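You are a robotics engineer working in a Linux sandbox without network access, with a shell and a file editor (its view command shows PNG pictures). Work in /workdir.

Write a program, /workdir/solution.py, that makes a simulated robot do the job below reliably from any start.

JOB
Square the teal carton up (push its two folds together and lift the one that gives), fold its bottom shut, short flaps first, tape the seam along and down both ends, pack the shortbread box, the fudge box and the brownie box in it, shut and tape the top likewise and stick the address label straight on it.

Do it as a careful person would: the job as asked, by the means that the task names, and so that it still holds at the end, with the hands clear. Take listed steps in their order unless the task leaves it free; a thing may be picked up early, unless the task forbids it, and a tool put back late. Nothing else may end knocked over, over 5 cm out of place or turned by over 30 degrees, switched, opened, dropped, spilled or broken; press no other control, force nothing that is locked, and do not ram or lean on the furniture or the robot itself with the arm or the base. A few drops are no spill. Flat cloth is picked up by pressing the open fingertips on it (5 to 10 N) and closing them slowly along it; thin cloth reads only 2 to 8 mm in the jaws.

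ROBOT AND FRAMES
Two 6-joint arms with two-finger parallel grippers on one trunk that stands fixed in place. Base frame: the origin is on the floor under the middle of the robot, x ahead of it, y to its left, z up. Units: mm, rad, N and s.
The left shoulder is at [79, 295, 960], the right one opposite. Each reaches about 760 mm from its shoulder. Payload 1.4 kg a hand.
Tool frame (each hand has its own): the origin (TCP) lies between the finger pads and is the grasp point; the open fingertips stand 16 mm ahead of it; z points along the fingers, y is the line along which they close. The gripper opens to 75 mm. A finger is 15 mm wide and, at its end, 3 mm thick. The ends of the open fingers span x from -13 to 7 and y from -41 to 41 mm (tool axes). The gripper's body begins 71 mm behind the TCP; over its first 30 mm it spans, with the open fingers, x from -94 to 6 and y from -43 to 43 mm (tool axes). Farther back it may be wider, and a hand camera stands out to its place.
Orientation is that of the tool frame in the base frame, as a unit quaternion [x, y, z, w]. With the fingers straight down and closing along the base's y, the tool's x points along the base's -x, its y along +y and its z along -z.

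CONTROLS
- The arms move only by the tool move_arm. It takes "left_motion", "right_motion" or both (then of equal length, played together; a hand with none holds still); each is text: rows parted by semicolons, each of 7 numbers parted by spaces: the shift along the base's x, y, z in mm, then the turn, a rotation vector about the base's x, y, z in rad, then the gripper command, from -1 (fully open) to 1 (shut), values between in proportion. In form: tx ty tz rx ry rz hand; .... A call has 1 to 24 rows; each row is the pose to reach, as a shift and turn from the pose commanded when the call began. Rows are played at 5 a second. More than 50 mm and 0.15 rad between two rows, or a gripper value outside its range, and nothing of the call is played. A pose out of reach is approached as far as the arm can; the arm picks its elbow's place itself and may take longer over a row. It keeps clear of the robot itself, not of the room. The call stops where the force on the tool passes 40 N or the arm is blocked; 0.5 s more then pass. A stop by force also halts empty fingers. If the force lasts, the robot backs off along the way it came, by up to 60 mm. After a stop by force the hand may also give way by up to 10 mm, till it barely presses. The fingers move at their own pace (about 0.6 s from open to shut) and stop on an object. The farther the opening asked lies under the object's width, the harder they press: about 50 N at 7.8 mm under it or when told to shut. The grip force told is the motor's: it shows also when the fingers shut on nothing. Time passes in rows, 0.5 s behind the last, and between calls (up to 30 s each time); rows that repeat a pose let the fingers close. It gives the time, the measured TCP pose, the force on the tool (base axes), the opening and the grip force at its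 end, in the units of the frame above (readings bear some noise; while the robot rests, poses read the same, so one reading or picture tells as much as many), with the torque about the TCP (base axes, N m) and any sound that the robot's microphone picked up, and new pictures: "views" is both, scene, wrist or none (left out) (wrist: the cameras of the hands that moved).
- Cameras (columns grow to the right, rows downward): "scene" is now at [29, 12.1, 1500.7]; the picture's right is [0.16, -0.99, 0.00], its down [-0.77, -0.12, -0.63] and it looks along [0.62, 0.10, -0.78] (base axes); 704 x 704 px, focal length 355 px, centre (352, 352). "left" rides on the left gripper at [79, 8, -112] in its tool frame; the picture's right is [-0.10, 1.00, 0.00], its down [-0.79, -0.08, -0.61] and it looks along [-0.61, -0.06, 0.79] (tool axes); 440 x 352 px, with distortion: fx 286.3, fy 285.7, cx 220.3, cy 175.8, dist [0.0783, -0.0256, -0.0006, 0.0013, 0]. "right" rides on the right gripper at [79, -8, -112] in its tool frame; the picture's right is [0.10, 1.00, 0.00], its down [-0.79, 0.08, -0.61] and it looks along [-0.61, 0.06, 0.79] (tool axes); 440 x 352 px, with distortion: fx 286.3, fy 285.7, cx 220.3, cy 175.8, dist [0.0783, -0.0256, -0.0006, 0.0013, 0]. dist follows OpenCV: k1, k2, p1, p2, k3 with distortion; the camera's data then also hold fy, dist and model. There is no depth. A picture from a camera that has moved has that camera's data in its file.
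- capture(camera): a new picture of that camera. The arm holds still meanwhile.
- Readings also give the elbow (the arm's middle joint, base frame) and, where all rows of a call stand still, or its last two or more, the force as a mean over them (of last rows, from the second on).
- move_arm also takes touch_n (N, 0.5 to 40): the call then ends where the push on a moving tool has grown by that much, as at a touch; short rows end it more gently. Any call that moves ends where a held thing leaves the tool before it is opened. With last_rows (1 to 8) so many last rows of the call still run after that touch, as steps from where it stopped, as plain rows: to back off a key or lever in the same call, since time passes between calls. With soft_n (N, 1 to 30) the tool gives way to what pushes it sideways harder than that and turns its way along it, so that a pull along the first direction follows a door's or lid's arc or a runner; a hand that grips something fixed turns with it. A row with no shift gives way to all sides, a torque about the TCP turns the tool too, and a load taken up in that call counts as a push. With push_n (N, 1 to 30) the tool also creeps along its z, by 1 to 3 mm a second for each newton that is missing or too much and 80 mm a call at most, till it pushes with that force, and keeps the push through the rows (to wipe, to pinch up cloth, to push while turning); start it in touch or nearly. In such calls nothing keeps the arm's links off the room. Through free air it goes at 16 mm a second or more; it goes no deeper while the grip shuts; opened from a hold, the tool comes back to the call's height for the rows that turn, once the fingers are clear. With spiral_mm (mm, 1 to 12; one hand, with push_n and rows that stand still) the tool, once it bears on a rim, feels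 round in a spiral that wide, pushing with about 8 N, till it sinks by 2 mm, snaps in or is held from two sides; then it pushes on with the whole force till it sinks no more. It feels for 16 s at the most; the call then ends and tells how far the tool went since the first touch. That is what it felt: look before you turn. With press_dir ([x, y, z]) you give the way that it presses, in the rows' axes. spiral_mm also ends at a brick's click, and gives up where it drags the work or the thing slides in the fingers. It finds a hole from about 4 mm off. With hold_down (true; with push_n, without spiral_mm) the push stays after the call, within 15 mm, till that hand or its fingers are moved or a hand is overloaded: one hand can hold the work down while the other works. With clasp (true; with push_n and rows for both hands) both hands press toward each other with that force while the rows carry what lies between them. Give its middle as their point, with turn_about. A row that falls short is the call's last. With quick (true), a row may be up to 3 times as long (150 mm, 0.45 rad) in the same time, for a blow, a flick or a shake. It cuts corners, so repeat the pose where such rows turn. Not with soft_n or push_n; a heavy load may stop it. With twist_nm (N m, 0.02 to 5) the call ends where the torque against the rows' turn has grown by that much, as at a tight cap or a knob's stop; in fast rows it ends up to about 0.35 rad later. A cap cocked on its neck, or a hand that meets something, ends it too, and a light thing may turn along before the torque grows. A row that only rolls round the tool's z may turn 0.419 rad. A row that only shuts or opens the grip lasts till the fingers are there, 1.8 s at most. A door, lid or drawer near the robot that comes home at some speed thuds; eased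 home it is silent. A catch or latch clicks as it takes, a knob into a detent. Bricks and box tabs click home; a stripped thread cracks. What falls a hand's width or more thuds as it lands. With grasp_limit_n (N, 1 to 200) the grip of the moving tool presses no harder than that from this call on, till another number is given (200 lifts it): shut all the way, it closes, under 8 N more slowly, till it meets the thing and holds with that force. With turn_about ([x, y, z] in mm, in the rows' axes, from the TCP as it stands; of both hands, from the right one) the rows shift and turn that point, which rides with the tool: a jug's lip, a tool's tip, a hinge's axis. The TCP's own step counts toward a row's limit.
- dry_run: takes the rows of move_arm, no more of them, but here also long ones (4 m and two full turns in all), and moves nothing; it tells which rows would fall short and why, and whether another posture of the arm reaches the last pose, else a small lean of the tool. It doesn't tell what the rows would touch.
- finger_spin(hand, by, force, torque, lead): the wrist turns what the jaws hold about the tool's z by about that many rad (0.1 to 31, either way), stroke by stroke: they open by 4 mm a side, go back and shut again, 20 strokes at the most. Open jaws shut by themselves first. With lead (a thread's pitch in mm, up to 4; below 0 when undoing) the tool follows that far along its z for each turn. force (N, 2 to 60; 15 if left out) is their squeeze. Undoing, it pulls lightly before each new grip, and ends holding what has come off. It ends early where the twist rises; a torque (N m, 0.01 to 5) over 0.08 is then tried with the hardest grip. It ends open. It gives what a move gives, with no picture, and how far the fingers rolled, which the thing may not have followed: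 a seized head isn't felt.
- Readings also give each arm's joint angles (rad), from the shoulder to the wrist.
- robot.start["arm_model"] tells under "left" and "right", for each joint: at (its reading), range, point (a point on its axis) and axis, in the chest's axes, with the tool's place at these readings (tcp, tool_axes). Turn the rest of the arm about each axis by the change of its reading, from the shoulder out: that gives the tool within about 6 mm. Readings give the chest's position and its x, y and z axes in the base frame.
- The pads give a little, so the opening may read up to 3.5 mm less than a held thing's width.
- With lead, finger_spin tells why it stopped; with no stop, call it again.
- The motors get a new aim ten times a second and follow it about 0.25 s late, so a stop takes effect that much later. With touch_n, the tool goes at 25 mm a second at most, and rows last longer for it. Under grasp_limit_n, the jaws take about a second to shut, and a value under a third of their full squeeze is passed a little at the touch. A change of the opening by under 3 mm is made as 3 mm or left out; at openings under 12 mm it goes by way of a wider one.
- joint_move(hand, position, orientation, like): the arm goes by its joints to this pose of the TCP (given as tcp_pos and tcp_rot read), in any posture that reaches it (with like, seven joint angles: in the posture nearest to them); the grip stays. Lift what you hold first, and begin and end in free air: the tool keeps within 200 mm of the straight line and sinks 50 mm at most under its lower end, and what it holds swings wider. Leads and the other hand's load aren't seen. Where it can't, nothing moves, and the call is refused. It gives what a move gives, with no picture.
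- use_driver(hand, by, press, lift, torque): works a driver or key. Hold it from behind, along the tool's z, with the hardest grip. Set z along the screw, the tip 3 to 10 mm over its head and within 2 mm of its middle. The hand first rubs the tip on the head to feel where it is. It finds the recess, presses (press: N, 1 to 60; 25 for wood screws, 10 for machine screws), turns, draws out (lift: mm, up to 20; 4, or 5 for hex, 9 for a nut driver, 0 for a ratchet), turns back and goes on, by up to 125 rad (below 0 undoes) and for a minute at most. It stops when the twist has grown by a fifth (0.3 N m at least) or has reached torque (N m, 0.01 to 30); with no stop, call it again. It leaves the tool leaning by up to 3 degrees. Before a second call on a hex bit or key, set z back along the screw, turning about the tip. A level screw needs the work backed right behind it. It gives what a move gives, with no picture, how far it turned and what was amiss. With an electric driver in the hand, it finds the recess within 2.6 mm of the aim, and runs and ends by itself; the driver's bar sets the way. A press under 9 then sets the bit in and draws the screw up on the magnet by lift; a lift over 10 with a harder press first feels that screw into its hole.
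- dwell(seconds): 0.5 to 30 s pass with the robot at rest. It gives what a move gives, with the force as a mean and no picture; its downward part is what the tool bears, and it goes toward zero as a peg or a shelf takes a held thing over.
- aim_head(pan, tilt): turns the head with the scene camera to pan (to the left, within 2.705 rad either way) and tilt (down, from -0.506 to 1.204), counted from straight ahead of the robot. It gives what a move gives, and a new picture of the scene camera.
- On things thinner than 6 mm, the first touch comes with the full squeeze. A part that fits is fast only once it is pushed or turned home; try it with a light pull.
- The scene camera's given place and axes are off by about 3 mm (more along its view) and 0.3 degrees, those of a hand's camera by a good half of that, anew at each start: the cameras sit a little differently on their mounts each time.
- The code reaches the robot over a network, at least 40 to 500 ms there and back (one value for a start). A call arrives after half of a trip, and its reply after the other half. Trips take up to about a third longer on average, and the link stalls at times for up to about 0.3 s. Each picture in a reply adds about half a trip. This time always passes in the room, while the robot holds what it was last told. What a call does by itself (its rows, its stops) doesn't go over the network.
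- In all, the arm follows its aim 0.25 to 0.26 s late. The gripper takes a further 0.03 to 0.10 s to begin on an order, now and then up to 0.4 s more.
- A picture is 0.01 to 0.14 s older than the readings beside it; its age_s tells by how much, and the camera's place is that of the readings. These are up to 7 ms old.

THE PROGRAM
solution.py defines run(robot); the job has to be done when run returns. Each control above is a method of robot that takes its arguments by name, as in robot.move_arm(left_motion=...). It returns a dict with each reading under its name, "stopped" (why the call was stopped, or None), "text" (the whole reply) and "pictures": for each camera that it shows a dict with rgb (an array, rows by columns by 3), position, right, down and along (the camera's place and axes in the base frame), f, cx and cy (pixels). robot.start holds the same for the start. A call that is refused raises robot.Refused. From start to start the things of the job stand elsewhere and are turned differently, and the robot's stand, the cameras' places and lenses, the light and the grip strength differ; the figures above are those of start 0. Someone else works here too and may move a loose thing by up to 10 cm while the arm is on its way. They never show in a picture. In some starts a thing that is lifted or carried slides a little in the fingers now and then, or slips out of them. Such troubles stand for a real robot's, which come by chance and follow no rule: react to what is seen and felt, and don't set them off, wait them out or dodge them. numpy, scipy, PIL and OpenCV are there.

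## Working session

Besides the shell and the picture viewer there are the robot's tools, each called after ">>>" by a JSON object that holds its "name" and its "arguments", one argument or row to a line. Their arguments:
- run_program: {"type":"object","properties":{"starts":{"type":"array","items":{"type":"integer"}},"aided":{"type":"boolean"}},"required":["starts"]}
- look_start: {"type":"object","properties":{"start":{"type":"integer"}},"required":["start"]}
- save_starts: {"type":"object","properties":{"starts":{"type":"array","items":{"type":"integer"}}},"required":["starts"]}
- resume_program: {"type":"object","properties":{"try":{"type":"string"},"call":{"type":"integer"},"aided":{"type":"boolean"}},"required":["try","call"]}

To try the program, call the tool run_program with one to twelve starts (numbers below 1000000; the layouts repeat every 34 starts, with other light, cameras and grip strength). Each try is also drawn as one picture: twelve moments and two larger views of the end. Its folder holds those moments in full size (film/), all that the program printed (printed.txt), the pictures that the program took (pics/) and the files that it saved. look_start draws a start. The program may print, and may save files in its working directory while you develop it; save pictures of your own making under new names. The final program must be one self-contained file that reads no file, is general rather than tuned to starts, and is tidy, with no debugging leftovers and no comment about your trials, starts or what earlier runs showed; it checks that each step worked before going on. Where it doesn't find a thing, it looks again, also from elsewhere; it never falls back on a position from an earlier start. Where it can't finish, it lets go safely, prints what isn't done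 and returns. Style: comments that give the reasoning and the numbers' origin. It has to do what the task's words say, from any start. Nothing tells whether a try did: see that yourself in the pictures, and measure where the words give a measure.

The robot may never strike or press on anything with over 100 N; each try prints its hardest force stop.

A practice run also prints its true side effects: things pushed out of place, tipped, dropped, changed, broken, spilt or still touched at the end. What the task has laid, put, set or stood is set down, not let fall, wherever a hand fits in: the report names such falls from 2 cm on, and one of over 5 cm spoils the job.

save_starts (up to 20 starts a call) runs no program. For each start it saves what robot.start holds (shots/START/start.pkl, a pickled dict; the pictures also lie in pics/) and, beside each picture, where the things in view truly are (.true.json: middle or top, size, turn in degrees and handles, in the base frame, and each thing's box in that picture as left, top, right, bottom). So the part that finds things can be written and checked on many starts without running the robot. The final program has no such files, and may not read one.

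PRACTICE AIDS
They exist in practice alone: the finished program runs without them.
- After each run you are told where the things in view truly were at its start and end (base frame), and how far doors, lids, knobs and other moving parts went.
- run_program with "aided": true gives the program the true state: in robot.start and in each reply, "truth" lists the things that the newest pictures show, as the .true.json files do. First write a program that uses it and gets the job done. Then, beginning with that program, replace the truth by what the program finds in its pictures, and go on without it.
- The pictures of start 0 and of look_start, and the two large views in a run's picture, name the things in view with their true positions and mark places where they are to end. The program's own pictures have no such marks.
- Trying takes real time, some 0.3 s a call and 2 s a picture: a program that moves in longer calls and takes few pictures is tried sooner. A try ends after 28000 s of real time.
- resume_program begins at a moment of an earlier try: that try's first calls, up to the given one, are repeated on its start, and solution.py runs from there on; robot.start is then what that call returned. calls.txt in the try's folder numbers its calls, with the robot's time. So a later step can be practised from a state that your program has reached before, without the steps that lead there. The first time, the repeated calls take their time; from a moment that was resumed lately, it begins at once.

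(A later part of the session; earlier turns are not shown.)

>>> {"name": "run_program", "arguments": {
  "starts": [186,195,175,183,180,187,204,205,210,215,216,224],
  "aided": true
}}

```text
start 186: the program ran to its end; ended at 552 s after 238 calls; force stops 0; side effects: none; picture: runs/124_start186/film.png
truly, at the start (base frame, mm): shortbread box middle [311.0, 18.0, 759.0], turned 13.0 degrees; teal carton inside top [392.0, -159.0, 818.0], turned -90.0 degrees; fudge box middle [439.0, 23.0, 756.0], turned 52.0 degrees; brownie box middle [595.0, -134.0, 758.0], turned -91.0 degrees; address label middle [528.0, 56.0, 815.0], turned -87.0 degrees; teal carton back bottom flap middle [348.0, -309.0, 751.0], turned to 0.0 degrees (shut 90.0, open 0.0); teal carton front bottom flap middle [348.0, -159.0, 742.0], turned to 0.0 degrees (shut 90.0, open 0.0); swirl lollipop middle [398.0, 368.0, 779.0], turned -90.0 degrees; teal carton left bottom flap middle [352.0, -129.0, 748.0], turned to 0.0 degrees (shut 90.0, open 0.0); teal carton back wall middle [437.0, -309.0, 751.0], turned to 178.0 degrees (shut 90.0, open 0.0); swirl lollipop middle [398.0, 308.0, 779.0], turned -90.0 degrees; peppermint stick middle [351.0, 308.0, 772.0], turned 0.0 degrees; teal carton left wall middle [437.0, -129.0, 748.0], turned to 2.0 degrees (shut 90.0, open 0.0); gingerbread roof middle [505.0, 374.0, 792.0], turned 0.0 degrees; teal carton back top flap middle [526.0, -309.0, 751.0], turned to 0.0 degrees (shut 90.0, open 0.0); teal carton front top flap middle [525.0, -159.0, 742.0], turned to 0.0 degrees (shut 90.0, open 0.0)
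truly, at the end (base frame, mm): teal carton middle [490.0, -154.0, 742.0], turned -82.0 degrees; shortbread box middle [311.0, 18.0, 759.0], turned 13.0 degrees; teal carton inside top [446.0, -160.0, 818.0], turned -82.0 degrees; fudge box middle [330.0, 139.0, 756.0], turned -58.0 degrees; red tape gun middle [435.0, -550.0, 769.0], turned 36.0 degrees; teal carton back bottom flap middle [428.0, -313.0, 772.0], turned to -32.9 degrees (shut 90.0, open 0.0)
truly, parts that move: teal carton back bottom flap turns from 90 (shut) to 0 (open) degrees: 0 at the start, -59.8 to 0.6 on the way, -32.9 at the end; teal carton front bottom flap turns from 90 (shut) to 0 (open) degrees: 0 at the start, 0 to 0 on the way, 0 at the end; teal carton left bottom flap turns from 90 (shut) to 0 (open) degrees: 0 at the start, 0 to 0.4 on the way, 0.3 at the end; teal carton back wall turns from 90 (shut) to 0 (open) degrees: 178 at the start, 178 to 178 on the way, 178 at the end; teal carton left wall turns from 90 (shut) to 0 (open) degrees: 2 at the start, 2 to 2 on the way, 2 at the end; teal carton back top flap turns from 90 (shut) to 0 (open) degrees: 0 at the start, 0 to 0 on the way, 0 at the end; teal carton front top flap turns from 90 (shut) to 0 (open) degrees: 0 at the start, 0 to 0 on the way, 0 at the end; teal carton left top flap turns from 90 (shut) to 0 (open) degrees: 0 at the start, 0 to 0 on the way, 0 at the end
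trying again: the finger slipped off the flap
trying again: the finger slipped off the flap
1:81 2:124 3:237

start 195: the program ran to its end; ended at 556 s after 207 calls; force stops 0; side effects: none; picture: runs/124_start195/film.png
truly, at the start (base frame, mm): shortbread box middle [320.0, 70.0, 759.0], turned -90.0 degrees; teal carton inside top [380.0, -155.0, 818.0], turned -90.0 degrees; fudge box middle [420.0, 112.0, 756.0], turned 123.0 degrees; brownie box middle [610.0, -120.0, 758.0], turned -90.0 degrees; address label middle [543.0, 95.0, 815.0], turned -90.0 degrees; swirl lollipop middle [398.0, 368.0, 779.0], turned -90.0 degrees; swirl lollipop middle [398.0, 308.0, 779.0], turned -90.0 degrees; peppermint stick middle [351.0, 308.0, 772.0], turned 0.0 degrees; teal carton back bottom flap middle [336.0, -305.0, 751.0], turned to 0.0 degrees (shut 90.0, open 0.0); teal carton front bottom flap middle [336.0, -155.0, 742.0], turned to 0.0 degrees (shut 90.0, open 0.0); teal carton left bottom flap middle [340.0, -125.0, 748.0], turned to 0.0 degrees (shut 90.0, open 0.0); teal carton back wall middle [425.0, -305.0, 751.0], turned to 178.0 degrees (shut 90.0, open 0.0); teal carton left wall middle [425.0, -125.0, 748.0], turned to 2.0 degrees (shut 90.0, open 0.0); gingerbread roof middle [505.0, 374.0, 792.0], turned 0.0 degrees; gingerbread roof middle [505.0, 330.0, 792.0], turned 0.0 degrees; biscuit holder middle [460.0, 308.0, 755.0], turned -90.0 degrees
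truly, at the end (base frame, mm): teal carton middle [487.0, -137.0, 742.0], turned -92.0 degrees; shortbread box middle [312.0, 90.0, 759.0], turned 138.0 degrees; fudge box middle [420.0, 112.0, 756.0], turned 123.0 degrees; brownie box middle [277.0, -476.0, 758.0], turned 79.0 degrees; teal carton left wall middle [488.0, -107.0, 748.0], turned to 2.0 degrees (shut 90.0, open 0.0); teal carton left bottom flap middle [403.0, -104.0, 748.0], turned to 0.0 degrees (shut 90.0, open 0.0); teal carton front bottom flap middle [398.0, -134.0, 742.0], turned to 0.0 degrees (shut 90.0, open 0.0); teal carton back bottom flap middle [393.0, -284.0, 751.0], turned to 0.0 degrees (shut 90.0, open 0.0); teal carton left top flap middle [573.0, -110.0, 748.0], turned to 0.3 degrees (shut 90.0, open 0.0); teal carton front top flap middle [576.0, -140.0, 742.0], turned to 0.0 degrees (shut 90.0, open 0.0); teal carton back wall middle [482.0, -287.0, 751.0], turned to 178.0 degrees (shut 90.0, open 0.0); teal carton back top flap middle [571.0, -290.0, 751.0], turned to 0.0 degrees (shut 90.0, open 0.0); carton leaflet middle [739.0, -180.0, 873.0], turned -90.0 degrees; red tape gun middle [406.0, -528.0, 769.0], turned 42.0 degrees
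truly, parts that move: teal carton back bottom flap turns from 90 (shut) to 0 (open) degrees: 0 at the start, 0 to 0 on the way, 0 at the end; teal carton front bottom flap turns from 90 (shut) to 0 (open) degrees: 0 at the start, 0 to 0 on the way, 0 at the end; teal carton left bottom flap turns from 90 (shut) to 0 (open) degrees: 0 at the start, 0 to 0 on the way, 0 at the end; teal carton back wall turns from 90 (shut) to 0 (open) degrees: 178 at the start, 178 to 178 on the way, 178 at the end; teal carton left wall turns from 90 (shut) to 0 (open) degrees: 2 at the start, 2 to 2 on the way, 2 at the end; teal carton left top flap turns from 90 (shut) to 0 (open) degrees: 0 at the start, 0 to 0.4 on the way, 0.3 at the end; teal carton front top flap turns from 90 (shut) to 0 (open) degrees: 0 at the start, 0 to 0 on the way, 0 at the end; teal carton back top flap turns from 90 (shut) to 0 (open) degrees: 0 at the start, 0 to 0 on the way, 0 at the end
trying again: a pose is out of the right arm's reach
trying again: a pose is out of the right arm's reach
trying again: a pose is out of the right arm's reach
trying again: a pose is out of the right arm's reach
TROUBLE Trouble("a pose is out of the right arm's reach") [('square', 2374), ('_swing', 2932), ('pry_flap', 2292), ('move', 330), ('rows', 310)]
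1:77 2:139

start 175: the program ran to its end; ended at 636 s after 272 calls; force stops 0; side effects: none; picture: runs/124_start175/film.png
truly, at the start (base frame, mm): teal carton middle [470.0, -224.0, 742.0], turned -59.0 degrees; shortbread box middle [450.0, 98.0, 759.0], turned 26.0 degrees; teal carton inside top [431.0, -246.0, 818.0], turned -59.0 degrees; fudge box middle [550.0, -24.0, 756.0], turned -90.0 degrees; brownie box middle [689.0, -85.0, 758.0], turned -82.0 degrees; address label middle [649.0, 80.0, 815.0], turned -110.0 degrees; teal carton left bottom flap middle [381.0, -241.0, 748.0], turned to 0.0 degrees (shut 90.0, open 0.0); teal carton front bottom flap middle [393.0, -269.0, 742.0], turned to 0.0 degrees (shut 90.0, open 0.0); teal carton left wall middle [454.0, -198.0, 748.0], turned to 2.0 degrees (shut 90.0, open 0.0); peppermint stick middle [451.0, 258.0, 772.0], turned 0.0 degrees; swirl lollipop middle [498.0, 258.0, 779.0], turned -90.0 degrees; teal carton left top flap middle [527.0, -154.0, 748.0], turned to 0.0 degrees (shut 90.0, open 0.0); teal carton front top flap middle [546.0, -178.0, 742.0], turned to 0.0 degrees (shut 90.0, open 0.0); teal carton back bottom flap middle [470.0, -398.0, 751.0], turned to 0.0 degrees (shut 90.0, open 0.0); swirl lollipop middle [498.0, 318.0, 779.0], turned -90.0 degrees; teal carton back wall middle [547.0, -352.0, 751.0], turned to 178.0 degrees (shut 90.0, open 0.0)
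truly, at the end (base frame, mm): teal carton middle [489.0, -124.0, 742.0], turned -91.0 degrees; red tape gun middle [520.0, -529.0, 769.0], turned 35.0 degrees; teal carton back bottom flap middle [404.0, -273.0, 771.0], turned to -32.5 degrees (shut 90.0, open 0.0)
truly, parts that move: teal carton left bottom flap turns from 90 (shut) to 0 (open) degrees: 0 at the start, 0 to 0 on the way, 0 at the end; teal carton front bottom flap turns from 90 (shut) to 0 (open) degrees: 0 at the start, 0 to 0 on the way, 0 at the end; teal carton left wall turns from 90 (shut) to 0 (open) degrees: 2 at the start, 2 to 2 on the way, 2 at the end; teal carton left top flap turns from 90 (shut) to 0 (open) degrees: 0 at the start, 0 to 0.4 on the way, 0.2 at the end; teal carton front top flap turns from 90 (shut) to 0 (open) degrees: 0 at the start, 0 to 0.1 on the way, 0.1 at the end; teal carton back bottom flap turns from 90 (shut) to 0 (open) degrees: 0 at the start, -59.5 to 0.5 on the way, -32.5 at the end; teal carton back wall turns from 90 (shut) to 0 (open) degrees: 178 at the start, 178 to 178 on the way, 178 at the end; teal carton back top flap turns from 90 (shut) to 0 (open) degrees: 0 at the start, 0 to 0 on the way, 0 at the end
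trying again: the finger slipped off the flap
trying again: the finger slipped off the flap
1:75 2:151 3:271

start 183: the program ran to its end; ended at 458 s after 170 calls; force stops 0; side effects: none; picture: runs/124_start183/film.png
truly, at the start (base frame, mm): teal carton middle [375.0, -205.0, 742.0], turned -90.0 degrees; shortbread box middle [329.0, 86.0, 759.0], turned -27.0 degrees; teal carton inside top [330.0, -205.0, 818.0], turned -90.0 degrees; fudge box middle [404.0, -41.0, 756.0], turned -17.0 degrees; brownie box middle [560.0, -170.0, 758.0], turned -90.0 degrees; address label middle [493.0, 45.0, 815.0], turned -90.0 degrees; teal carton back bottom flap middle [286.0, -355.0, 751.0], turned to 0.0 degrees (shut 90.0, open 0.0); teal carton back wall middle [375.0, -355.0, 751.0], turned to 178.0 degrees (shut 90.0, open 0.0); teal carton front bottom flap middle [286.0, -205.0, 742.0], turned to 0.0 degrees (shut 90.0, open 0.0); teal carton left bottom flap middle [290.0, -175.0, 748.0], turned to 0.0 degrees (shut 90.0, open 0.0); teal carton left wall middle [375.0, -175.0, 748.0], turned to 2.0 degrees (shut 90.0, open 0.0); teal carton back top flap middle [464.0, -355.0, 751.0], turned to 0.0 degrees (shut 90.0, open 0.0); teal carton front top flap middle [464.0, -205.0, 742.0], turned to 0.0 degrees (shut 90.0, open 0.0); swirl lollipop middle [348.0, 258.0, 779.0], turned -90.0 degrees; teal carton left top flap middle [460.0, -175.0, 748.0], turned to 0.0 degrees (shut 90.0, open 0.0); peppermint stick middle [301.0, 258.0, 772.0], turned 0.0 degrees
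truly, at the end (base frame, mm): teal carton middle [463.0, -163.0, 742.0], turned -91.0 degrees; fudge box middle [266.0, -543.0, 756.0], turned 20.0 degrees; red tape gun middle [386.0, -559.0, 769.0], turned 34.0 degrees; teal carton back bottom flap middle [378.0, -311.0, 771.0], turned to -32.1 degrees (shut 90.0, open 0.0)
truly, parts that move: teal carton back bottom flap turns from 90 (shut) to 0 (open) degrees: 0 at the start, -58.8 to 0.6 on the way, -32.1 at the end; teal carton back wall turns from 90 (shut) to 0 (open) degrees: 178 at the start, 178 to 178 on the way, 178 at the end; teal carton front bottom flap turns from 90 (shut) to 0 (open) degrees: 0 at the start, 0 to 0 on the way, 0 at the end; teal carton left bottom flap turns from 90 (shut) to 0 (open) degrees: 0 at the start, 0 to 0.4 on the way, 0.4 at the end; teal carton left wall turns from 90 (shut) to 0 (open) degrees: 2 at the start, 2 to 2 on the way, 2 at the end; teal carton back top flap turns from 90 (shut) to 0 (open) degrees: 0 at the start, 0 to 0 on the way, 0 at the end; teal carton front top flap turns from 90 (shut) to 0 (open) degrees: 0 at the start, 0 to 0 on the way, 0 at the end; teal carton left top flap turns from 90 (shut) to 0 (open) degrees: 0 at the start, 0 to 0 on the way, 0 at the end
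1:84 2:128 3:169

start 180: the program ran to its end; ended at 340 s after 144 calls; force stops 0; side effects: none; picture: runs/124_start180/film.png
truly, at the start (base frame, mm): shortbread box middle [348.0, 77.0, 759.0], turned 86.0 degrees; teal carton inside top [465.0, -162.0, 818.0], turned -104.0 degrees; fudge box middle [449.0, 125.0, 756.0], turned -93.0 degrees; brownie box middle [470.0, 0.0, 758.0], turned 3.0 degrees; address label middle [556.0, 82.0, 815.0], turned -87.0 degrees; swirl lollipop middle [448.0, 368.0, 779.0], turned -90.0 degrees; peppermint stick middle [401.0, 308.0, 772.0], turned 0.0 degrees; swirl lollipop middle [448.0, 308.0, 779.0], turned -90.0 degrees; teal carton back bottom flap middle [386.0, -296.0, 751.0], turned to 0.0 degrees (shut 90.0, open 0.0); teal carton front bottom flap middle [422.0, -151.0, 742.0], turned to 0.0 degrees (shut 90.0, open 0.0); teal carton left bottom flap middle [433.0, -123.0, 748.0], turned to 0.0 degrees (shut 90.0, open 0.0); gingerbread roof middle [555.0, 374.0, 792.0], turned 0.0 degrees; teal carton back wall middle [473.0, -318.0, 751.0], turned to 178.0 degrees (shut 90.0, open 0.0); gingerbread roof middle [555.0, 330.0, 792.0], turned 0.0 degrees; biscuit holder middle [510.0, 308.0, 755.0], turned -90.0 degrees; teal carton left wall middle [516.0, -143.0, 748.0], turned to 2.0 degrees (shut 90.0, open 0.0)
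truly, at the end (base frame, mm): teal carton middle [478.0, -133.0, 742.0], turned -86.0 degrees; shortbread box middle [348.0, 77.0, 759.0], turned 86.0 degrees; brownie box middle [328.0, -471.0, 758.0], turned -98.0 degrees; red tape gun middle [459.0, -537.0, 769.0], turned 44.0 degrees; teal carton back bottom flap middle [406.0, -288.0, 771.0], turned to -32.1 degrees (shut 90.0, open 0.0)
truly, parts that move: teal carton back bottom flap turns from 90 (shut) to 0 (open) degrees: 0 at the start, -58.8 to 0.6 on the way, -32.1 at the end; teal carton front bottom flap turns from 90 (shut) to 0 (open) degrees: 0 at the start, 0 to 0 on the way, 0 at the end; teal carton left bottom flap turns from 90 (shut) to 0 (open) degrees: 0 at the start, 0 to 0 on the way, 0 at the end; teal carton back wall turns from 90 (shut) to 0 (open) degrees: 178 at the start, 178 to 178 on the way, 178 at the end; teal carton left wall turns from 90 (shut) to 0 (open) degrees: 2 at the start, 2 to 2 on the way, 2 at the end; teal carton left top flap turns from 90 (shut) to 0 (open) degrees: 0 at the start, 0 to 0 on the way, -0 at the end; teal carton front top flap turns from 90 (shut) to 0 (open) degrees: 0 at the start, 0 to 0.4 on the way, 0.3 at the end; teal carton back top flap turns from 90 (shut) to 0 (open) degrees: 0 at the start, 0 to 0 on the way, 0 at the end
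1:78 2:107 3:143

start 187: the program ran to its end; ended at 395 s after 148 calls; force stops 0; side effects: none; picture: runs/124_start187/film.png
truly, at the start (base frame, mm): teal carton middle [376.0, -120.0, 742.0], turned -58.0 degrees; shortbread box middle [300.0, 181.0, 759.0], turned -85.0 degrees; teal carton inside top [339.0, -144.0, 818.0], turned -58.0 degrees; fudge box middle [431.0, 108.0, 756.0], turned -120.0 degrees; brownie box middle [596.0, -51.0, 758.0], turned -93.0 degrees; address label middle [530.0, 109.0, 815.0], turned -99.0 degrees; teal carton left bottom flap middle [288.0, -140.0, 748.0], turned to 0.0 degrees (shut 90.0, open 0.0); teal carton left top flap middle [432.0, -49.0, 748.0], turned to 0.0 degrees (shut 90.0, open 0.0); teal carton front bottom flap middle [301.0, -168.0, 742.0], turned to 0.0 degrees (shut 90.0, open 0.0); teal carton left wall middle [360.0, -95.0, 748.0], turned to 2.0 degrees (shut 90.0, open 0.0); teal carton front top flap middle [451.0, -73.0, 742.0], turned to 0.0 degrees (shut 90.0, open 0.0); label feeder middle [568.0, 104.0, 777.0], turned -99.0 degrees; swirl lollipop middle [398.0, 358.0, 779.0], turned -90.0 degrees; peppermint stick middle [351.0, 358.0, 772.0], turned 0.0 degrees; teal carton back bottom flap middle [381.0, -295.0, 751.0], turned to 0.0 degrees (shut 90.0, open 0.0); red-dotted tree biscuit middle [505.0, 292.0, 779.0], turned 0.0 degrees
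truly, at the end (base frame, mm): fudge box middle [468.0, 158.0, 756.0], turned -118.0 degrees; brownie box middle [322.0, -468.0, 758.0], turned 81.0 degrees; address label middle [530.0, 109.0, 815.0], turned -99.0 degrees; red tape gun middle [469.0, -501.0, 769.0], turned 44.0 degrees
truly, parts that move: teal carton left bottom flap turns from 90 (shut) to 0 (open) degrees: 0 at the start, 0 to 0.4 on the way, 0.4 at the end; teal carton left top flap turns from 90 (shut) to 0 (open) degrees: 0 at the start, 0 to 0 on the way, 0 at the end; teal carton front bottom flap turns from 90 (shut) to 0 (open) degrees: 0 at the start, 0 to 0 on the way, -0 at the end; teal carton left wall turns from 90 (shut) to 0 (open) degrees: 2 at the start, 2 to 2 on the way, 2 at the end; teal carton front top flap turns from 90 (shut) to 0 (open) degrees: 0 at the start, 0 to 0 on the way, 0 at the end; teal carton back bottom flap turns from 90 (shut) to 0 (open) degrees: 0 at the start, -60.2 to 0.6 on the way, -32.9 at the end; teal carton back wall turns from 90 (shut) to 0 (open) degrees: 178 at the start, 178 to 178 on the way, 178 at the end; teal carton back top flap turns from 90 (shut) to 0 (open) degrees: 0 at the start, 0 to 0 on the way, -0 at the end
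1:79 2:109 3:147

start 204: the program ran to its end; ended at 392 s after 155 calls; force stops 0; side effects: none; picture: runs/124_start204/film.png
truly, at the start (base frame, mm): teal carton middle [486.0, -29.0, 742.0], turned -80.0 degrees; shortbread box middle [407.0, 251.0, 759.0], turned 3.0 degrees; teal carton inside top [442.0, -37.0, 818.0], turned -80.0 degrees; fudge box middle [555.0, 188.0, 756.0], turned -115.0 degrees; brownie box middle [649.0, 81.0, 758.0], turned 11.0 degrees; address label middle [687.0, 233.0, 815.0], turned -115.0 degrees; teal carton front bottom flap middle [398.0, -45.0, 742.0], turned to 0.0 degrees (shut 90.0, open 0.0); teal carton left bottom flap middle [397.0, -15.0, 748.0], turned to 0.0 degrees (shut 90.0, open 0.0); teal carton back bottom flap middle [425.0, -193.0, 751.0], turned to 0.0 degrees (shut 90.0, open 0.0); teal carton left wall middle [480.0, 0.0, 748.0], turned to 2.0 degrees (shut 90.0, open 0.0); teal carton back wall middle [512.0, -177.0, 751.0], turned to 178.0 degrees (shut 90.0, open 0.0); peppermint stick middle [451.0, 408.0, 772.0], turned 0.0 degrees; swirl lollipop middle [498.0, 408.0, 779.0], turned -90.0 degrees; teal carton left top flap middle [564.0, 15.0, 748.0], turned to 0.0 degrees (shut 90.0, open 0.0); teal carton front top flap middle [573.0, -14.0, 742.0], turned to 0.0 degrees (shut 90.0, open 0.0); teal carton back top flap middle [599.0, -161.0, 751.0], turned to 0.0 degrees (shut 90.0, open 0.0)
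truly, at the end (base frame, mm): teal carton middle [500.0, -60.0, 742.0], turned -92.0 degrees; shortbread box middle [407.0, 251.0, 759.0], turned 3.0 degrees; teal carton inside top [456.0, -59.0, 818.0], turned -92.0 degrees; fudge box middle [555.0, 188.0, 756.0], turned -115.0 degrees; brownie box middle [399.0, 132.0, 758.0], turned -19.0 degrees; address label middle [687.0, 233.0, 815.0], turned -115.0 degrees; red tape gun middle [476.0, -448.0, 769.0], turned 52.0 degrees
truly, parts that move: teal carton front bottom flap turns from 90 (shut) to 0 (open) degrees: 0 at the start, 0 to 0 on the way, 0 at the end; teal carton left bottom flap turns from 90 (shut) to 0 (open) degrees: 0 at the start, 0 to 0 on the way, 0 at the end; teal carton back bottom flap turns from 90 (shut) to 0 (open) degrees: 0 at the start, -58.9 to 0.6 on the way, -32.1 at the end; teal carton left wall turns from 90 (shut) to 0 (open) degrees: 2 at the start, 2 to 2 on the way, 2 at the end; teal carton back wall turns from 90 (shut) to 0 (open) degrees: 178 at the start, 178 to 178 on the way, 178 at the end; teal carton left top flap turns from 90 (shut) to 0 (open) degrees: 0 at the start, 0 to 0 on the way, 0 at the end; teal carton front top flap turns from 90 (shut) to 0 (open) degrees: 0 at the start, 0 to 0.2 on the way, 0.2 at the end; teal carton back top flap turns from 90 (shut) to 0 (open) degrees: 0 at the start, 0 to 0 on the way, 0 at the end
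1:83 2:114 3:154

start 205: the program ran to its end; ended at 473 s after 167 calls; force stops 0; side effects: none; picture: runs/124_start205/film.png
truly, at the start (base frame, mm): teal carton middle [386.0, -149.0, 742.0], turned -85.0 degrees; shortbread box middle [458.0, 19.0, 759.0], turned 18.0 degrees; teal carton inside top [341.0, -153.0, 818.0], turned -85.0 degrees; fudge box middle [426.0, 113.0, 756.0], turned -13.0 degrees; brownie box middle [663.0, -52.0, 758.0], turned 94.0 degrees; address label middle [589.0, 118.0, 815.0], turned -94.0 degrees; swirl lollipop middle [448.0, 368.0, 779.0], turned -90.0 degrees; teal carton left bottom flap middle [299.0, -126.0, 748.0], turned to 0.0 degrees (shut 90.0, open 0.0); peppermint stick middle [401.0, 308.0, 772.0], turned 0.0 degrees; teal carton front bottom flap middle [297.0, -156.0, 742.0], turned to 0.0 degrees (shut 90.0, open 0.0); swirl lollipop middle [448.0, 308.0, 779.0], turned -90.0 degrees; teal carton left wall middle [383.0, -119.0, 748.0], turned to 2.0 degrees (shut 90.0, open 0.0); teal carton back bottom flap middle [310.0, -306.0, 751.0], turned to 0.0 degrees (shut 90.0, open 0.0); teal carton back wall middle [398.0, -298.0, 751.0], turned to 178.0 degrees (shut 90.0, open 0.0); teal carton left top flap middle [468.0, -112.0, 748.0], turned to 0.0 degrees (shut 90.0, open 0.0); teal carton front top flap middle [474.0, -141.0, 742.0], turned to 0.0 degrees (shut 90.0, open 0.0)
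truly, at the end (base frame, mm): teal carton middle [489.0, -132.0, 742.0], turned -86.0 degrees; shortbread box middle [315.0, 75.0, 759.0], turned 101.0 degrees; red tape gun middle [447.0, -518.0, 769.0], turned 44.0 degrees
truly, parts that move: teal carton left bottom flap turns from 90 (shut) to 0 (open) degrees: 0 at the start, 0 to 0 on the way, 0 at the end; teal carton front bottom flap turns from 90 (shut) to 0 (open) degrees: 0 at the start, 0 to 0 on the way, 0 at the end; teal carton left wall turns from 90 (shut) to 0 (open) degrees: 2 at the start, 2 to 2 on the way, 2 at the end; teal carton back bottom flap turns from 90 (shut) to 0 (open) degrees: 0 at the start, -60.2 to 0.5 on the way, -33.1 at the end; teal carton back wall turns from 90 (shut) to 0 (open) degrees: 178 at the start, 178 to 178 on the way, 178 at the end; teal carton left top flap turns from 90 (shut) to 0 (open) degrees: 0 at the start, 0 to 0.3 on the way, 0.1 at the end; teal carton front top flap turns from 90 (shut) to 0 (open) degrees: 0 at the start, 0 to 0.2 on the way, 0.2 at the end; teal carton back top flap turns from 90 (shut) to 0 (open) degrees: 0 at the start, 0 to 0 on the way, 0 at the end
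1:74 2:130 3:166

start 210: the program ran to its end; ended at 630 s after 244 calls; force stops 0; side effects: none; picture: runs/124_start210/film.png
truly, at the start (base frame, mm): teal carton middle [475.0, -155.0, 742.0], turned -90.0 degrees; shortbread box middle [370.0, 70.0, 759.0], turned -90.0 degrees; teal carton inside top [430.0, -155.0, 818.0], turned -90.0 degrees; fudge box middle [468.0, 151.0, 756.0], turned 145.0 degrees; brownie box middle [660.0, -120.0, 758.0], turned -90.0 degrees; address label middle [593.0, 95.0, 815.0], turned -90.0 degrees; teal carton front bottom flap middle [386.0, -155.0, 742.0], turned to 0.0 degrees (shut 90.0, open 0.0); teal carton left bottom flap middle [390.0, -125.0, 748.0], turned to 0.0 degrees (shut 90.0, open 0.0); teal carton back bottom flap middle [386.0, -305.0, 751.0], turned to 0.0 degrees (shut 90.0, open 0.0); swirl lollipop middle [448.0, 368.0, 779.0], turned -90.0 degrees; peppermint stick middle [401.0, 308.0, 772.0], turned 0.0 degrees; teal carton left wall middle [475.0, -125.0, 748.0], turned to 2.0 degrees (shut 90.0, open 0.0); swirl lollipop middle [448.0, 308.0, 779.0], turned -90.0 degrees; teal carton back wall middle [475.0, -305.0, 751.0], turned to 178.0 degrees (shut 90.0, open 0.0); teal carton left top flap middle [560.0, -125.0, 748.0], turned to 0.0 degrees (shut 90.0, open 0.0); teal carton front top flap middle [564.0, -155.0, 742.0], turned to 0.0 degrees (shut 90.0, open 0.0)
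truly, at the end (base frame, mm): teal carton middle [476.0, -100.0, 742.0], turned -91.0 degrees; shortbread box middle [350.0, 111.0, 759.0], turned -19.0 degrees; fudge box middle [468.0, 151.0, 756.0], turned 145.0 degrees; brownie box middle [322.0, -523.0, 758.0], turned -139.0 degrees; red tape gun middle [449.0, -502.0, 769.0], turned 43.0 degrees
truly, parts that move: teal carton front bottom flap turns from 90 (shut) to 0 (open) degrees: 0 at the start, 0 to 0 on the way, 0 at the end; teal carton left bottom flap turns from 90 (shut) to 0 (open) degrees: 0 at the start, 0 to 0 on the way, 0 at the end; teal carton back bottom flap turns from 90 (shut) to 0 (open) degrees: 0 at the start, -59.5 to 0.6 on the way, -32.4 at the end; teal carton left wall turns from 90 (shut) to 0 (open) degrees: 2 at the start, 2 to 2 on the way, 2 at the end; teal carton back wall turns from 90 (shut) to 0 (open) degrees: 178 at the start, 178 to 178 on the way, 178 at the end; teal carton left top flap turns from 90 (shut) to 0 (open) degrees: 0 at the start, 0 to 0.1 on the way, 0.1 at the end; teal carton front top flap turns from 90 (shut) to 0 (open) degrees: 0 at the start, 0 to 0.1 on the way, 0 at the end; teal carton back top flap turns from 90 (shut) to 0 (open) degrees: 0 at the start, 0 to 0.1 on the way, 0.1 at the end
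trying again: the brownie box is not in the jaws
trying again: the brownie box is not in the jaws
1:97 2:202 3:243

start 215: the program ran to its end; ended at 383 s after 146 calls; force stops 0; side effects: none; picture: runs/124_start215/film.png
truly, at the start (base frame, mm): teal carton middle [329.0, -72.0, 742.0], turned -82.0 degrees; shortbread box middle [334.0, 248.0, 759.0], turned 162.0 degrees; teal carton inside top [285.0, -78.0, 818.0], turned -82.0 degrees; fudge box middle [319.0, 116.0, 756.0], turned -28.0 degrees; brownie box middle [558.0, 38.0, 758.0], turned -93.0 degrees; address label middle [509.0, 215.0, 815.0], turned -81.0 degrees; teal carton left wall middle [325.0, -42.0, 748.0], turned to 2.0 degrees (shut 90.0, open 0.0); teal carton left bottom flap middle [241.0, -54.0, 748.0], turned to 0.0 degrees (shut 90.0, open 0.0); teal carton front bottom flap middle [242.0, -84.0, 742.0], turned to 0.0 degrees (shut 90.0, open 0.0); teal carton left top flap middle [409.0, -29.0, 748.0], turned to 0.0 degrees (shut 90.0, open 0.0); teal carton front top flap middle [417.0, -59.0, 742.0], turned to 0.0 degrees (shut 90.0, open 0.0); teal carton back wall middle [351.0, -220.0, 751.0], turned to 178.0 degrees (shut 90.0, open 0.0); teal carton back bottom flap middle [263.0, -233.0, 751.0], turned to 0.0 degrees (shut 90.0, open 0.0); teal carton back top flap middle [439.0, -207.0, 751.0], turned to 0.0 degrees (shut 90.0, open 0.0); swirl lollipop middle [348.0, 408.0, 779.0], turned -90.0 degrees; peppermint stick middle [301.0, 408.0, 772.0], turned 0.0 degrees
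truly, at the end (base frame, mm): teal carton middle [458.0, -107.0, 742.0], turned -93.0 degrees; fudge box middle [319.0, 116.0, 756.0], turned -28.0 degrees; brownie box middle [431.0, 93.0, 758.0], turned 160.0 degrees
truly, parts that move: teal carton left wall turns from 90 (shut) to 0 (open) degrees: 2 at the start, 2 to 2 on the way, 2 at the end; teal carton left bottom flap turns from 90 (shut) to 0 (open) degrees: 0 at the start, 0 to 0 on the way, 0 at the end; teal carton front bottom flap turns from 90 (shut) to 0 (open) degrees: 0 at the start, 0 to 0 on the way, 0 at the end; teal carton left top flap turns from 90 (shut) to 0 (open) degrees: 0 at the start, -0.2 to 0.4 on the way, 0.4 at the end; teal carton front top flap turns from 90 (shut) to 0 (open) degrees: 0 at the start, 0 to 0.5 on the way, 0 at the end; teal carton back wall turns from 90 (shut) to 0 (open) degrees: 178 at the start, 178 to 178 on the way, 178 at the end; teal carton back bottom flap turns from 90 (shut) to 0 (open) degrees: 0 at the start, -58.9 to 0.6 on the way, -32.2 at the end; teal carton back top flap turns from 90 (shut) to 0 (open) degrees: 0 at the start, 0 to 0 on the way, -0 at the end
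1:76 2:105 3:145

start 216: the program ran to its end; ended at 523 s after 206 calls; force stops 0; side effects: none; picture: runs/124_start216/film.png
truly, at the start (base frame, mm): shortbread box middle [413.0, -24.0, 759.0], turned -91.0 degrees; teal carton inside top [450.0, -227.0, 818.0], turned -87.0 degrees; fudge box middle [439.0, 113.0, 756.0], turned -4.0 degrees; brownie box middle [703.0, -229.0, 758.0], turned -94.0 degrees; address label middle [539.0, 20.0, 815.0], turned -102.0 degrees; teal carton front bottom flap middle [405.0, -229.0, 742.0], turned to 0.0 degrees (shut 90.0, open 0.0); teal carton left bottom flap middle [408.0, -199.0, 748.0], turned to 0.0 degrees (shut 90.0, open 0.0); teal carton back bottom flap middle [414.0, -379.0, 751.0], turned to 0.0 degrees (shut 90.0, open 0.0); swirl lollipop middle [498.0, 318.0, 779.0], turned -90.0 degrees; peppermint stick middle [451.0, 258.0, 772.0], turned 0.0 degrees; swirl lollipop middle [498.0, 258.0, 779.0], turned -90.0 degrees; teal carton left wall middle [492.0, -194.0, 748.0], turned to 2.0 degrees (shut 90.0, open 0.0); teal carton back wall middle [503.0, -374.0, 751.0], turned to 178.0 degrees (shut 90.0, open 0.0); gingerbread roof middle [605.0, 324.0, 792.0], turned 0.0 degrees; biscuit holder middle [560.0, 258.0, 755.0], turned -90.0 degrees; teal carton left top flap middle [577.0, -189.0, 748.0], turned to 0.0 degrees (shut 90.0, open 0.0)
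truly, at the end (base frame, mm): teal carton middle [478.0, -219.0, 742.0], turned -80.0 degrees; shortbread box middle [425.0, 34.0, 759.0], turned -19.0 degrees; fudge box middle [439.0, 113.0, 756.0], turned -4.0 degrees; brownie box middle [416.0, -546.0, 758.0], turned -154.0 degrees; address label middle [539.0, 20.0, 815.0], turned -102.0 degrees; red tape gun middle [506.0, -560.0, 769.0], turned 36.0 degrees
truly, parts that move: teal carton front bottom flap turns from 90 (shut) to 0 (open) degrees: 0 at the start, 0 to 0 on the way, -0 at the end; teal carton left bottom flap turns from 90 (shut) to 0 (open) degrees: 0 at the start, 0 to 0.4 on the way, 0.3 at the end; teal carton back bottom flap turns from 90 (shut) to 0 (open) degrees: 0 at the start, -58.2 to 0.6 on the way, -31.7 at the end; teal carton left wall turns from 90 (shut) to 0 (open) degrees: 2 at the start, 2 to 2 on the way, 2 at the end; teal carton back wall turns from 90 (shut) to 0 (open) degrees: 178 at the start, 178 to 178 on the way, 178 at the end; teal carton left top flap turns from 90 (shut) to 0 (open) degrees: 0 at the start, 0 to 0 on the way, 0 at the end; teal carton front top flap turns from 90 (shut) to 0 (open) degrees: 0 at the start, 0 to 0 on the way, 0 at the end; teal carton back top flap turns from 90 (shut) to 0 (open) degrees: 0 at the start, 0 to 0 on the way, 0 at the end
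1:80 2:168 3:205

start 224: the program ran to its end; ended at 396 s after 147 calls; force stops 0; side effects: none; picture: runs/124_start224/film.png
truly, at the start (base frame, mm): teal carton middle [350.0, -118.0, 742.0], turned -96.0 degrees; shortbread box middle [348.0, 76.0, 759.0], turned -161.0 degrees; teal carton inside top [305.0, -113.0, 818.0], turned -96.0 degrees; fudge box middle [281.0, 189.0, 756.0], turned -161.0 degrees; brownie box middle [550.0, -100.0, 758.0], turned -84.0 degrees; address label middle [505.0, 171.0, 815.0], turned -94.0 degrees; teal carton back wall middle [335.0, -267.0, 751.0], turned to 178.0 degrees (shut 90.0, open 0.0); teal carton back top flap middle [423.0, -276.0, 751.0], turned to 0.0 degrees (shut 90.0, open 0.0); teal carton left wall middle [353.0, -88.0, 748.0], turned to 2.0 degrees (shut 90.0, open 0.0); teal carton back bottom flap middle [246.0, -258.0, 751.0], turned to 0.0 degrees (shut 90.0, open 0.0); teal carton front top flap middle [438.0, -127.0, 742.0], turned to 0.0 degrees (shut 90.0, open 0.0); teal carton left top flap middle [437.0, -96.0, 748.0], turned to 0.0 degrees (shut 90.0, open 0.0); teal carton front bottom flap middle [261.0, -109.0, 742.0], turned to 0.0 degrees (shut 90.0, open 0.0); teal carton left bottom flap middle [268.0, -79.0, 748.0], turned to 0.0 degrees (shut 90.0, open 0.0); red-dotted tree biscuit middle [455.0, 292.0, 779.0], turned 0.0 degrees; swirl lollipop middle [348.0, 358.0, 779.0], turned -90.0 degrees
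truly, at the end (base frame, mm): teal carton middle [458.0, -112.0, 742.0], turned -90.0 degrees; shortbread box middle [348.0, 76.0, 759.0], turned -161.0 degrees; brownie box middle [272.0, -421.0, 758.0], turned 81.0 degrees; red tape gun middle [389.0, -500.0, 769.0], turned 42.0 degrees
truly, parts that move: teal carton back wall turns from 90 (shut) to 0 (open) degrees: 178 at the start, 178 to 178 on the way, 178 at the end; teal carton back top flap turns from 90 (shut) to 0 (open) degrees: 0 at the start, 0 to 0 on the way, 0 at the end; teal carton left wall turns from 90 (shut) to 0 (open) degrees: 2 at the start, 2 to 2 on the way, 2 at the end; teal carton back bottom flap turns from 90 (shut) to 0 (open) degrees: 0 at the start, -59.4 to 0.6 on the way, -32.5 at the end; teal carton front top flap turns from 90 (shut) to 0 (open) degrees: 0 at the start, 0 to 0.2 on the way, 0.2 at the end; teal carton left top flap turns from 90 (shut) to 0 (open) degrees: 0 at the start, 0 to 0 on the way, 0 at the end; teal carton front bottom flap turns from 90 (shut) to 0 (open) degrees: 0 at the start, 0 to 0 on the way, 0 at the end; teal carton left bottom flap turns from 90 (shut) to 0 (open) degrees: 0 at the start, 0 to 0 on the way, 0 at the end
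1:79 2:107 3:146
```

```bash
cd /workdir; sed -n '/PRY_FLAP/,$p' runs/124_start186/log.txt | grep -E 'PRY|  m[0-9]|PRINT' | cut -c1-215 | sed 's/bottom flap//g; s/  */ /g' | head -60
```

```text
124 PRY_FLAP
129 m1 aim [-0. 12. 15.5] tip [-0.8 10.8 17.3] dip 54 push -1,3,-4 F -1,-2,1 LF -6,-5,0
131 m2 aim [-0. 12. -1.5] tip [ 0.1 10.3 1.1] dip 54 push -2,6,-10 F 0,-4,14 LF 2,5,16 LOOK true edge -6,12,0 flap [('front ', -0.0, 742.0), ('back ', 0.6, 751.0)]
132 m3 aim [ -0. -16. -1.9] tip [ -0.3 -16.1 -0.9] dip 54 push -1,2,-4 F 1,1,4 LF 1,2,15
133 m4 aim [ -0. -14. -5.9] tip [-0.1 -9.8 -3.8] dip 54 push 0,0,0 F 0,-2,2 LF 1,3,16
134 m5 aim [ -0. -12. -7.7] tip [-0.2 -8. -5.3] dip 54 push 0,0,0 F 2,-2,4 LF 1,3,16
135 m6 aim [ -0. -10. -8.3] tip [-0.9 -6. -5.4] dip 54 push 0,-1,1 F 0,-1,3 LF 1,4,16
136 m7 aim [-0. -8. -8.8] tip [-0.3 -6. -7.8] dip 54 push 0,-1,0 F 1,-2,3 LF 2,3,15
138 m8 aim [-0. -6. -7.4] tip [-0.1 -2.4 -4.1] dip 54 push 0,1,0 F -2,0,-9 LF 2,2,15 LOOK true edge -6,12,0 flap [('front ', -0.0, 742.0), ('back ', 0.5, 751.0)]
140 m9 aim [-0. 9. -7.4] tip [-0.4 6.9 -5.4] dip 54 push -1,2,-3 F 1,-7,4 LF 2,2,16 LOOK true edge -6,12,0 flap [('front ', -0.0, 742.0), ('back ', 0.5, 751.0)]
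142 m10 aim [-0.5 6.9 -2.4] tip [ 0.1 8.1 -1. ] dip 54 push -1,4,-2 F 0,1,-9 LF 0,3,16 LOOK true edge -6,12,0 flap [('front ', -0.0, 742.0), ('back ', -1.9, 752.0)]
143 m11 aim [0. 9.8 2.7] tip [0.8 7.7 2.8] dip 55 push -1,4,-1 F -1,-3,-6 LF 1,2,15
145 m12 aim [0.7 9.6 6.3] tip [0.6 8.9 7.5] dip 55 push -1,5,-2 F -2,-2,-6 LF 1,3,16 LOOK true edge -6,12,0 flap [('front ', -0.0, 742.0), ('back ', -8.3, 756.0)]
146 m13 aim [ 0.6 10.7 11. ] tip [ 0.7 7.4 10.4] dip 55 push -1,6,-3 F 1,-1,-8 LF 0,3,16
147 m14 aim [ 0.6 9.3 13.8] tip [-0.4 6.5 12.9] dip 55 push 0,3,1 F 0,2,-6 LF 1,4,15
149 m15 aim [-0.6 8.5 16.2] tip [-4.1 22.7 30.1] dip 51 push 0,3,-1 F 0,3,-3 LF 0,3,16 LOOK true edge -6,12,0 flap [('front ', -0.0, 742.0), ('back ', 0.5, 751.0)]
150 m16 aim [-4. 23.8 34.5] tip [-7.4 47.7 53.8] dip 49 push 1,-2,3 F 2,4,-5 LF 1,2,16
150 PRINT trying again: the finger slipped off the flap
163 PRY_FLAP
167 m1 aim [-0. 12. 15.5] tip [-1.1 12.9 15.3] dip 53 push 1,-2,3 F 1,0,6 LF -4,-2,3
169 m2 aim [-0. 12. -1.5] tip [ 0.2 12.1 1.5] dip 53 push -1,4,-6 F 0,-4,15 LF -5,-4,17 LOOK true edge -4,9,0 flap [('front ', 0.0, 742.0), ('back ', 0.6, 751.0)]
170 m3 aim [ 0. -16. -1.4] tip [ 1. -14.9 -0.7] dip 53 push 0,1,0 F -1,1,4 LF -6,-6,17
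171 m4 aim [ 0. -14. -5.4] tip [ 0.4 -9.6 -4.8] dip 53 push 1,-3,4 F -1,-2,-1 LF -6,-5,18
172 m5 aim [ 0. -12. -6.] tip [ 0.6 -8. -5.4] dip 53 push 1,-3,3 F 0,-2,3 LF -6,-5,18
173 m6 aim [ 0. -10. -6.1] tip [ 0.1 -6.7 -5.9] dip 53 push 1,-3,3 F 1,-2,3 LF -6,-6,17
174 m7 aim [ 0. -8. -5.8] tip [ 0.2 -3. -4.6] dip 53 push 1,-3,3 F -1,-3,3 LF -5,-6,17
176 m8 aim [ 0. -6. -6.6] tip [ 1.3 -1.1 -6.1] dip 53 push 1,-3,3 F 0,-2,2 LF -5,-5,17 LOOK true edge -4,10,0 flap [('front ', 0.0, 742.0), ('back ', 0.5, 751.0)]
178 m9 aim [-0. 9. -6.6] tip [-0.2 3.7 -6.6] dip 54 push -2,5,-7 F 3,-12,11 LF -5,-3,17 LOOK true edge -4,10,0 flap [('front ', -0.0, 742.0), ('back ', 0.5, 751.0)]
180 m10 aim [-0.2 3.8 -3.7] tip [ 0.3 4.7 -2.8] dip 53 push 0,2,2 F 1,0,-8 LF -5,-6,18 LOOK true edge -4,10,0 flap [('front ', -0.0, 742.0), ('back ', -1.4, 752.0)]
181 m11 aim [0.3 6.5 0.8] tip [1.3 5.2 1.3] dip 54 push -1,5,0 F -1,-3,-7 LF -5,-5,18
183 m12 aim [1.2 7.1 4.7] tip [1.4 5.5 4.3] dip 54 push 0,3,3 F 0,-4,-8 LF -4,-5,18 LOOK true edge -4,10,0 flap [('front ', -0.0, 742.0), ('back ', -6.8, 755.0)]
184 m13 aim [1.3 7.4 7.7] tip [2. 7.4 9. ] dip 54 push -1,7,-1 F 0,-4,-8 LF -5,-3,18
185 m14 aim [ 1.9 9.2 12.6] tip [ 2.2 7.8 12.9] dip 54 push -1,6,-1 F -2,-2,-8 LF -4,-5,17
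187 m15 aim [ 2.1 9.7 16.3] tip [ 2. 5.4 13.7] dip 55 push -1,4,0 F 0,-2,-8 LF -4,-4,17 LOOK true edge -3,11,0 flap [('front ', -0.0, 742.0), ('back ', -12.3, 759.0)]
188 m16 aim [ 1.9 7.5 17. ] tip [-0.4 21.7 30.5] dip 50 push -1,5,-5 F 0,0,-5 LF -5,-4,18
189 m17 aim [-0.4 22.8 34.8] tip [-3. 46. 55.] dip 48 push -1,3,-4 F 1,1,-5 LF -5,-4,17
189 PRINT trying again: the finger slipped off the flap
202 PRY_FLAP
206 m1 aim [ 0. 12. 15.5] tip [ 0.6 12.8 15.8] dip 50 push 0,-1,1 F -2,1,2 LF 3,3,2
208 m2 aim [ 0. 12. -1.5] tip [ 0.7 12.1 2.2] dip 49 push 1,2,-4 F 0,-5,14 LF -2,0,17 LOOK true edge -6,13,0 flap [('back ', 0.6, 751.0), ('front ', 0.0, 742.0)]
209 m3 aim [ -0. -16. -0.6] tip [ 1. -16.9 -0.2] dip 51 push 0,0,1 F 0,0,4 LF -2,1,17
210 m4 aim [ -0. -14. -4.6] tip [-0.6 -9.8 -3.3] dip 50 push -1,-3,3 F 0,-3,3 LF -2,1,16
211 m5 aim [ -0. -12. -5.7] tip [-1.1 -7.6 -3.2] dip 50 push -1,-3,3 F 0,-2,3 LF -1,1,16
212 m6 aim [ -0. -10. -6.9] tip [-0.8 -6.9 -5.9] dip 50 push -1,-3,3 F 0,-2,4 LF -1,0,15
213 m7 aim [ 0. -8. -5.9] tip [-1.2 -5.1 -5.2] dip 50 push 0,-1,2 F -1,-1,-5 LF -2,1,17
215 m8 aim [ 0. -6. -5.4] tip [-1.7 -1.9 -3.5] dip 50 push 0,-1,1 F -1,0,-4 LF 0,0,18 LOOK true edge -6,13,0 flap [('front ', 0.0, 742.0), ('back ', 0.5, 751.0)]
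217 m9 aim [ 0. 9. -5.4] tip [-1.8 5.6 -5.6] dip 50 push 2,6,-7 F -1,-9,8 LF -1,0,16 LOOK true edge -6,13,0 flap [('front ', -0.0, 742.0), ('back ', 0.5, 751.0)]
219 m10 aim [-1.9 5.6 -2.6] tip [-1.5 8.1 0.6] dip 49 push 0,2,0 F -1,1,-8 LF -2,-1,18 LOOK true edge -6,13,0 flap [('front ', 0.0, 742.0), ('back ', -2.0, 752.0)]
220 m11 aim [-1.5 9.7 4.4] tip [-0.9 9.1 5.2] dip 50 push 0,2,1 F -1,-4,-6 LF -1,1,16
222 m12 aim [-0.9 10.9 8.8] tip [-0.7 8.5 7.8] dip 51 push 0,0,5 F 0,-4,-8 LF -1,0,16 LOOK true edge -6,14,0 flap [('front ', 0.0, 742.0), ('back ', -7.5, 756.0)]
223 m13 aim [-0.6 10.4 11.2] tip [-0.2 11. 11.3] dip 50 push -1,0,8 F 0,-2,-8 LF -1,0,16
224 m14 aim [-0.2 12.8 14.9] tip [ 3.9 21.3 21. ] dip 48 push -2,-3,12 F 1,-4,-8 LF -1,1,15
226 m15 aim [ 4. 22.7 25. ] tip [ 7. 35.5 36.7] dip 47 push -2,1,7 F 0,-5,-8 LF -6,-3,16 LOOK true edge 2,31,0 flap [('front ', -0.0, 742.0), ('back ', -29.6, 770.0)]
227 m16 aim [ 7. 36.6 41.1] tip [ 6.7 55.1 58.3] dip 45 push -1,0,7 F -1,-2,-8 LF -3,-1,15
229 m17 aim [ 0. 31.7 -3.7] tip [ 1.1 33.6 -1.8] dip 50 push -1,-3,3 F 0,-4,5 LF -3,0,15
230 m18 aim [-0. 60.8 40.2] tip [-0.4 63.2 38.1] dip 51 push -1,-4,1 F -4,4,-8 LF -2,0,15
231 m19 aim [-0. 68.5 45.5] tip [-1. 69.5 42.8] dip 60 push 0,-3,1 F -2,-2,-3 LF -3,-1,16
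233 m20 aim [-0. 25.3 48.4] tip [-0.1 27.9 50.9] dip 50 push -1,-3,3 F 0,3,-1 LF -2,1,16
237 PRINT 1:81 2:124 3:237
```

```bash
cd /workdir && sed -n '/PRY_FLAP/,$p' runs/124_start195/log.txt | grep -E 'PRY|  m[0-9]|PRINT|plan_pry|carton 15' | cut -c1-215 | sed 's/bottom flap//g; s/  */ /g' | head -24; grep -E 'calib' runs/124_start{195,186,175,180}/log.txt | cut -c1-230
```

```text
139 PRY_FLAP
139 plan_pry 44,31,26,15,27,66,34,29,37,12
142 carton 15 0.74 466,-199 y-89 t0 s2 f0,0,0,0 true 484,-212 y-92 t0 s2 f0,0,0,0
142 plan_pry 38,25,20,27,23,83,18,31,20,18
142 PRINT trying again: a pose is out of the right arm's reach
155 PRY_FLAP
155 plan_pry 44,31,25,15,27,66,34,29,37,12
158 carton 15 0.77 468,-199 y-89 t0 s2 f0,0,0,0 true 484,-212 y-92 t0 s2 f0,0,0,0
158 plan_pry 42,30,23,27,24,83,19,25,20,18
158 PRINT trying again: a pose is out of the right arm's reach
171 PRY_FLAP
171 plan_pry 44,31,26,15,27,66,34,29,37,12
174 carton 15 0.79 470,-201 y-89 t0 s2 f0,0,0,0 true 484,-212 y-92 t0 s2 f0,0,0,0
174 plan_pry 40,28,23,26,23,82,20,24,20,19
174 PRINT trying again: a pose is out of the right arm's reach
187 PRY_FLAP
187 plan_pry 44,31,26,15,27,66,34,29,37,12
190 carton 15 0.76 467,-200 y-89 t0 s2 f0,0,0,0 true 484,-212 y-92 t0 s2 f0,0,0,0
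190 plan_pry 40,27,19,27,24,83,19,30,19,18
190 PRINT trying again: a pose is out of the right arm's reach
203 PRY_FLAP
203 plan_pry 44,31,25,15,27,66,34,29,37,12
206 carton 15 0.77 469,-201 y-89 t0 s2 f0,0,0,0 true 484,-212 y-92 t0 s2 f0,0,0,0
206 plan_pry 44,30,22,26,23,82,20,25,19,19
runs/124_start195/log.txt:24 calib 425,-227 y-89 t0 s2 f0,0,0,0 true 425,-230 y-90 t0 s2 f0,0,0,0 100,100,98,100,88,99,94,97,100,100,100,100 [-1.   0.2 -1.4] [ 1.8  1.4  0.3  5.3  1.3 -3.9] [ 0.2 -1.  -0.1 -0.  -0.3  4.8]
runs/124_start195/log.txt:71 calib 419,-225 y-88 t0 s2 f0,0,0,0 true 425,-230 y-90 t0 s2 f0,0,0,0 100,100,98,100,100,98,84,98,100,97,96,67,100,100,100,92,49,100,100,100 [-1.1  1.8 -5.2] [ 1.6  0.8  0.7  6.1  0.9 -5.1] [ 0.2 -0.9  
runs/124_start186/log.txt:27 calib 430,-239 y-90 t0 s2 f0,0,0,0 true 437,-234 y-90 t0 s2 f0,0,0,0 100,99,98,91,99,99,86,100,99,100,100,100 [  0.7   0.4 -10.5] [-0.2  0.1 -0.  -0.1 -1.2  0.9] [-0.7  0.4  0.2  1.3 -0.6  0.7]
runs/124_start186/log.txt:80 calib 425,-241 y-91 t0 s2 f0,0,0,0 true 437,-234 y-90 t0 s2 f0,0,0,0 100,100,98,100,99,99,100,100,100,100,97,100,100,100,98,100,100,100,100,100 [  1.3   1.4 -12.9] [-0.8  0.4  0.  -0.5 -1.1  1.5] [-1.1
runs/124_start175/log.txt:28 calib 496,-291 y-59 t0 s2 f0,0,0,0 true 508,-289 y-59 t0 s2 f0,0,0,0 100,100,100,100,98,99,100,100,100,100,100,100 [ 0.1  1.4 -9.3] [-1.1 -0.1  0.3  1.9  1.8 -0. ] [ 0.2 -0.5  0.6  3.  -0.5 -3.9]
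runs/124_start175/log.txt:74 calib 495,-294 y-59 t0 s2 f0,0,0,0 true 508,-289 y-59 t0 s2 f0,0,0,0 100,100,100,100,98,69,100,100,70,100,100,100,100,90,98,62,100,100,100,100 [ 0.6  1.3 -9. ] [-1.1  0.2  0.4  1.   1.4  0.2] [-0.6  0.
runs/124_start180/log.txt:28 calib 489,-253 y-105 t0 s2 f0,0,0,0 true 491,-245 y-104 t0 s2 f0,0,0,0 100,99,100,100,99,99,100,99,100,100,100,100 [0.8 0.9 0.4] [-1.2  0.3  0.5 -3.1  0.7  1. ] [-0.1 -0.4  0.9 -0.5 -1.6 -2.9]
runs/124_start180/log.txt:77 calib 487,-257 y-105 t0 s2 f0,0,0,0 true 490,-245 y-104 t0 s2 f0,0,0,0 100,98,100,100,99,99,100,100,100,96,100,97,100,100,100,100,94,100,100,100 [ 1.7  1.1 -0.4] [-1.4  0.6 -0.2 -2.8  0.5  0.5] [-0.6 -
```

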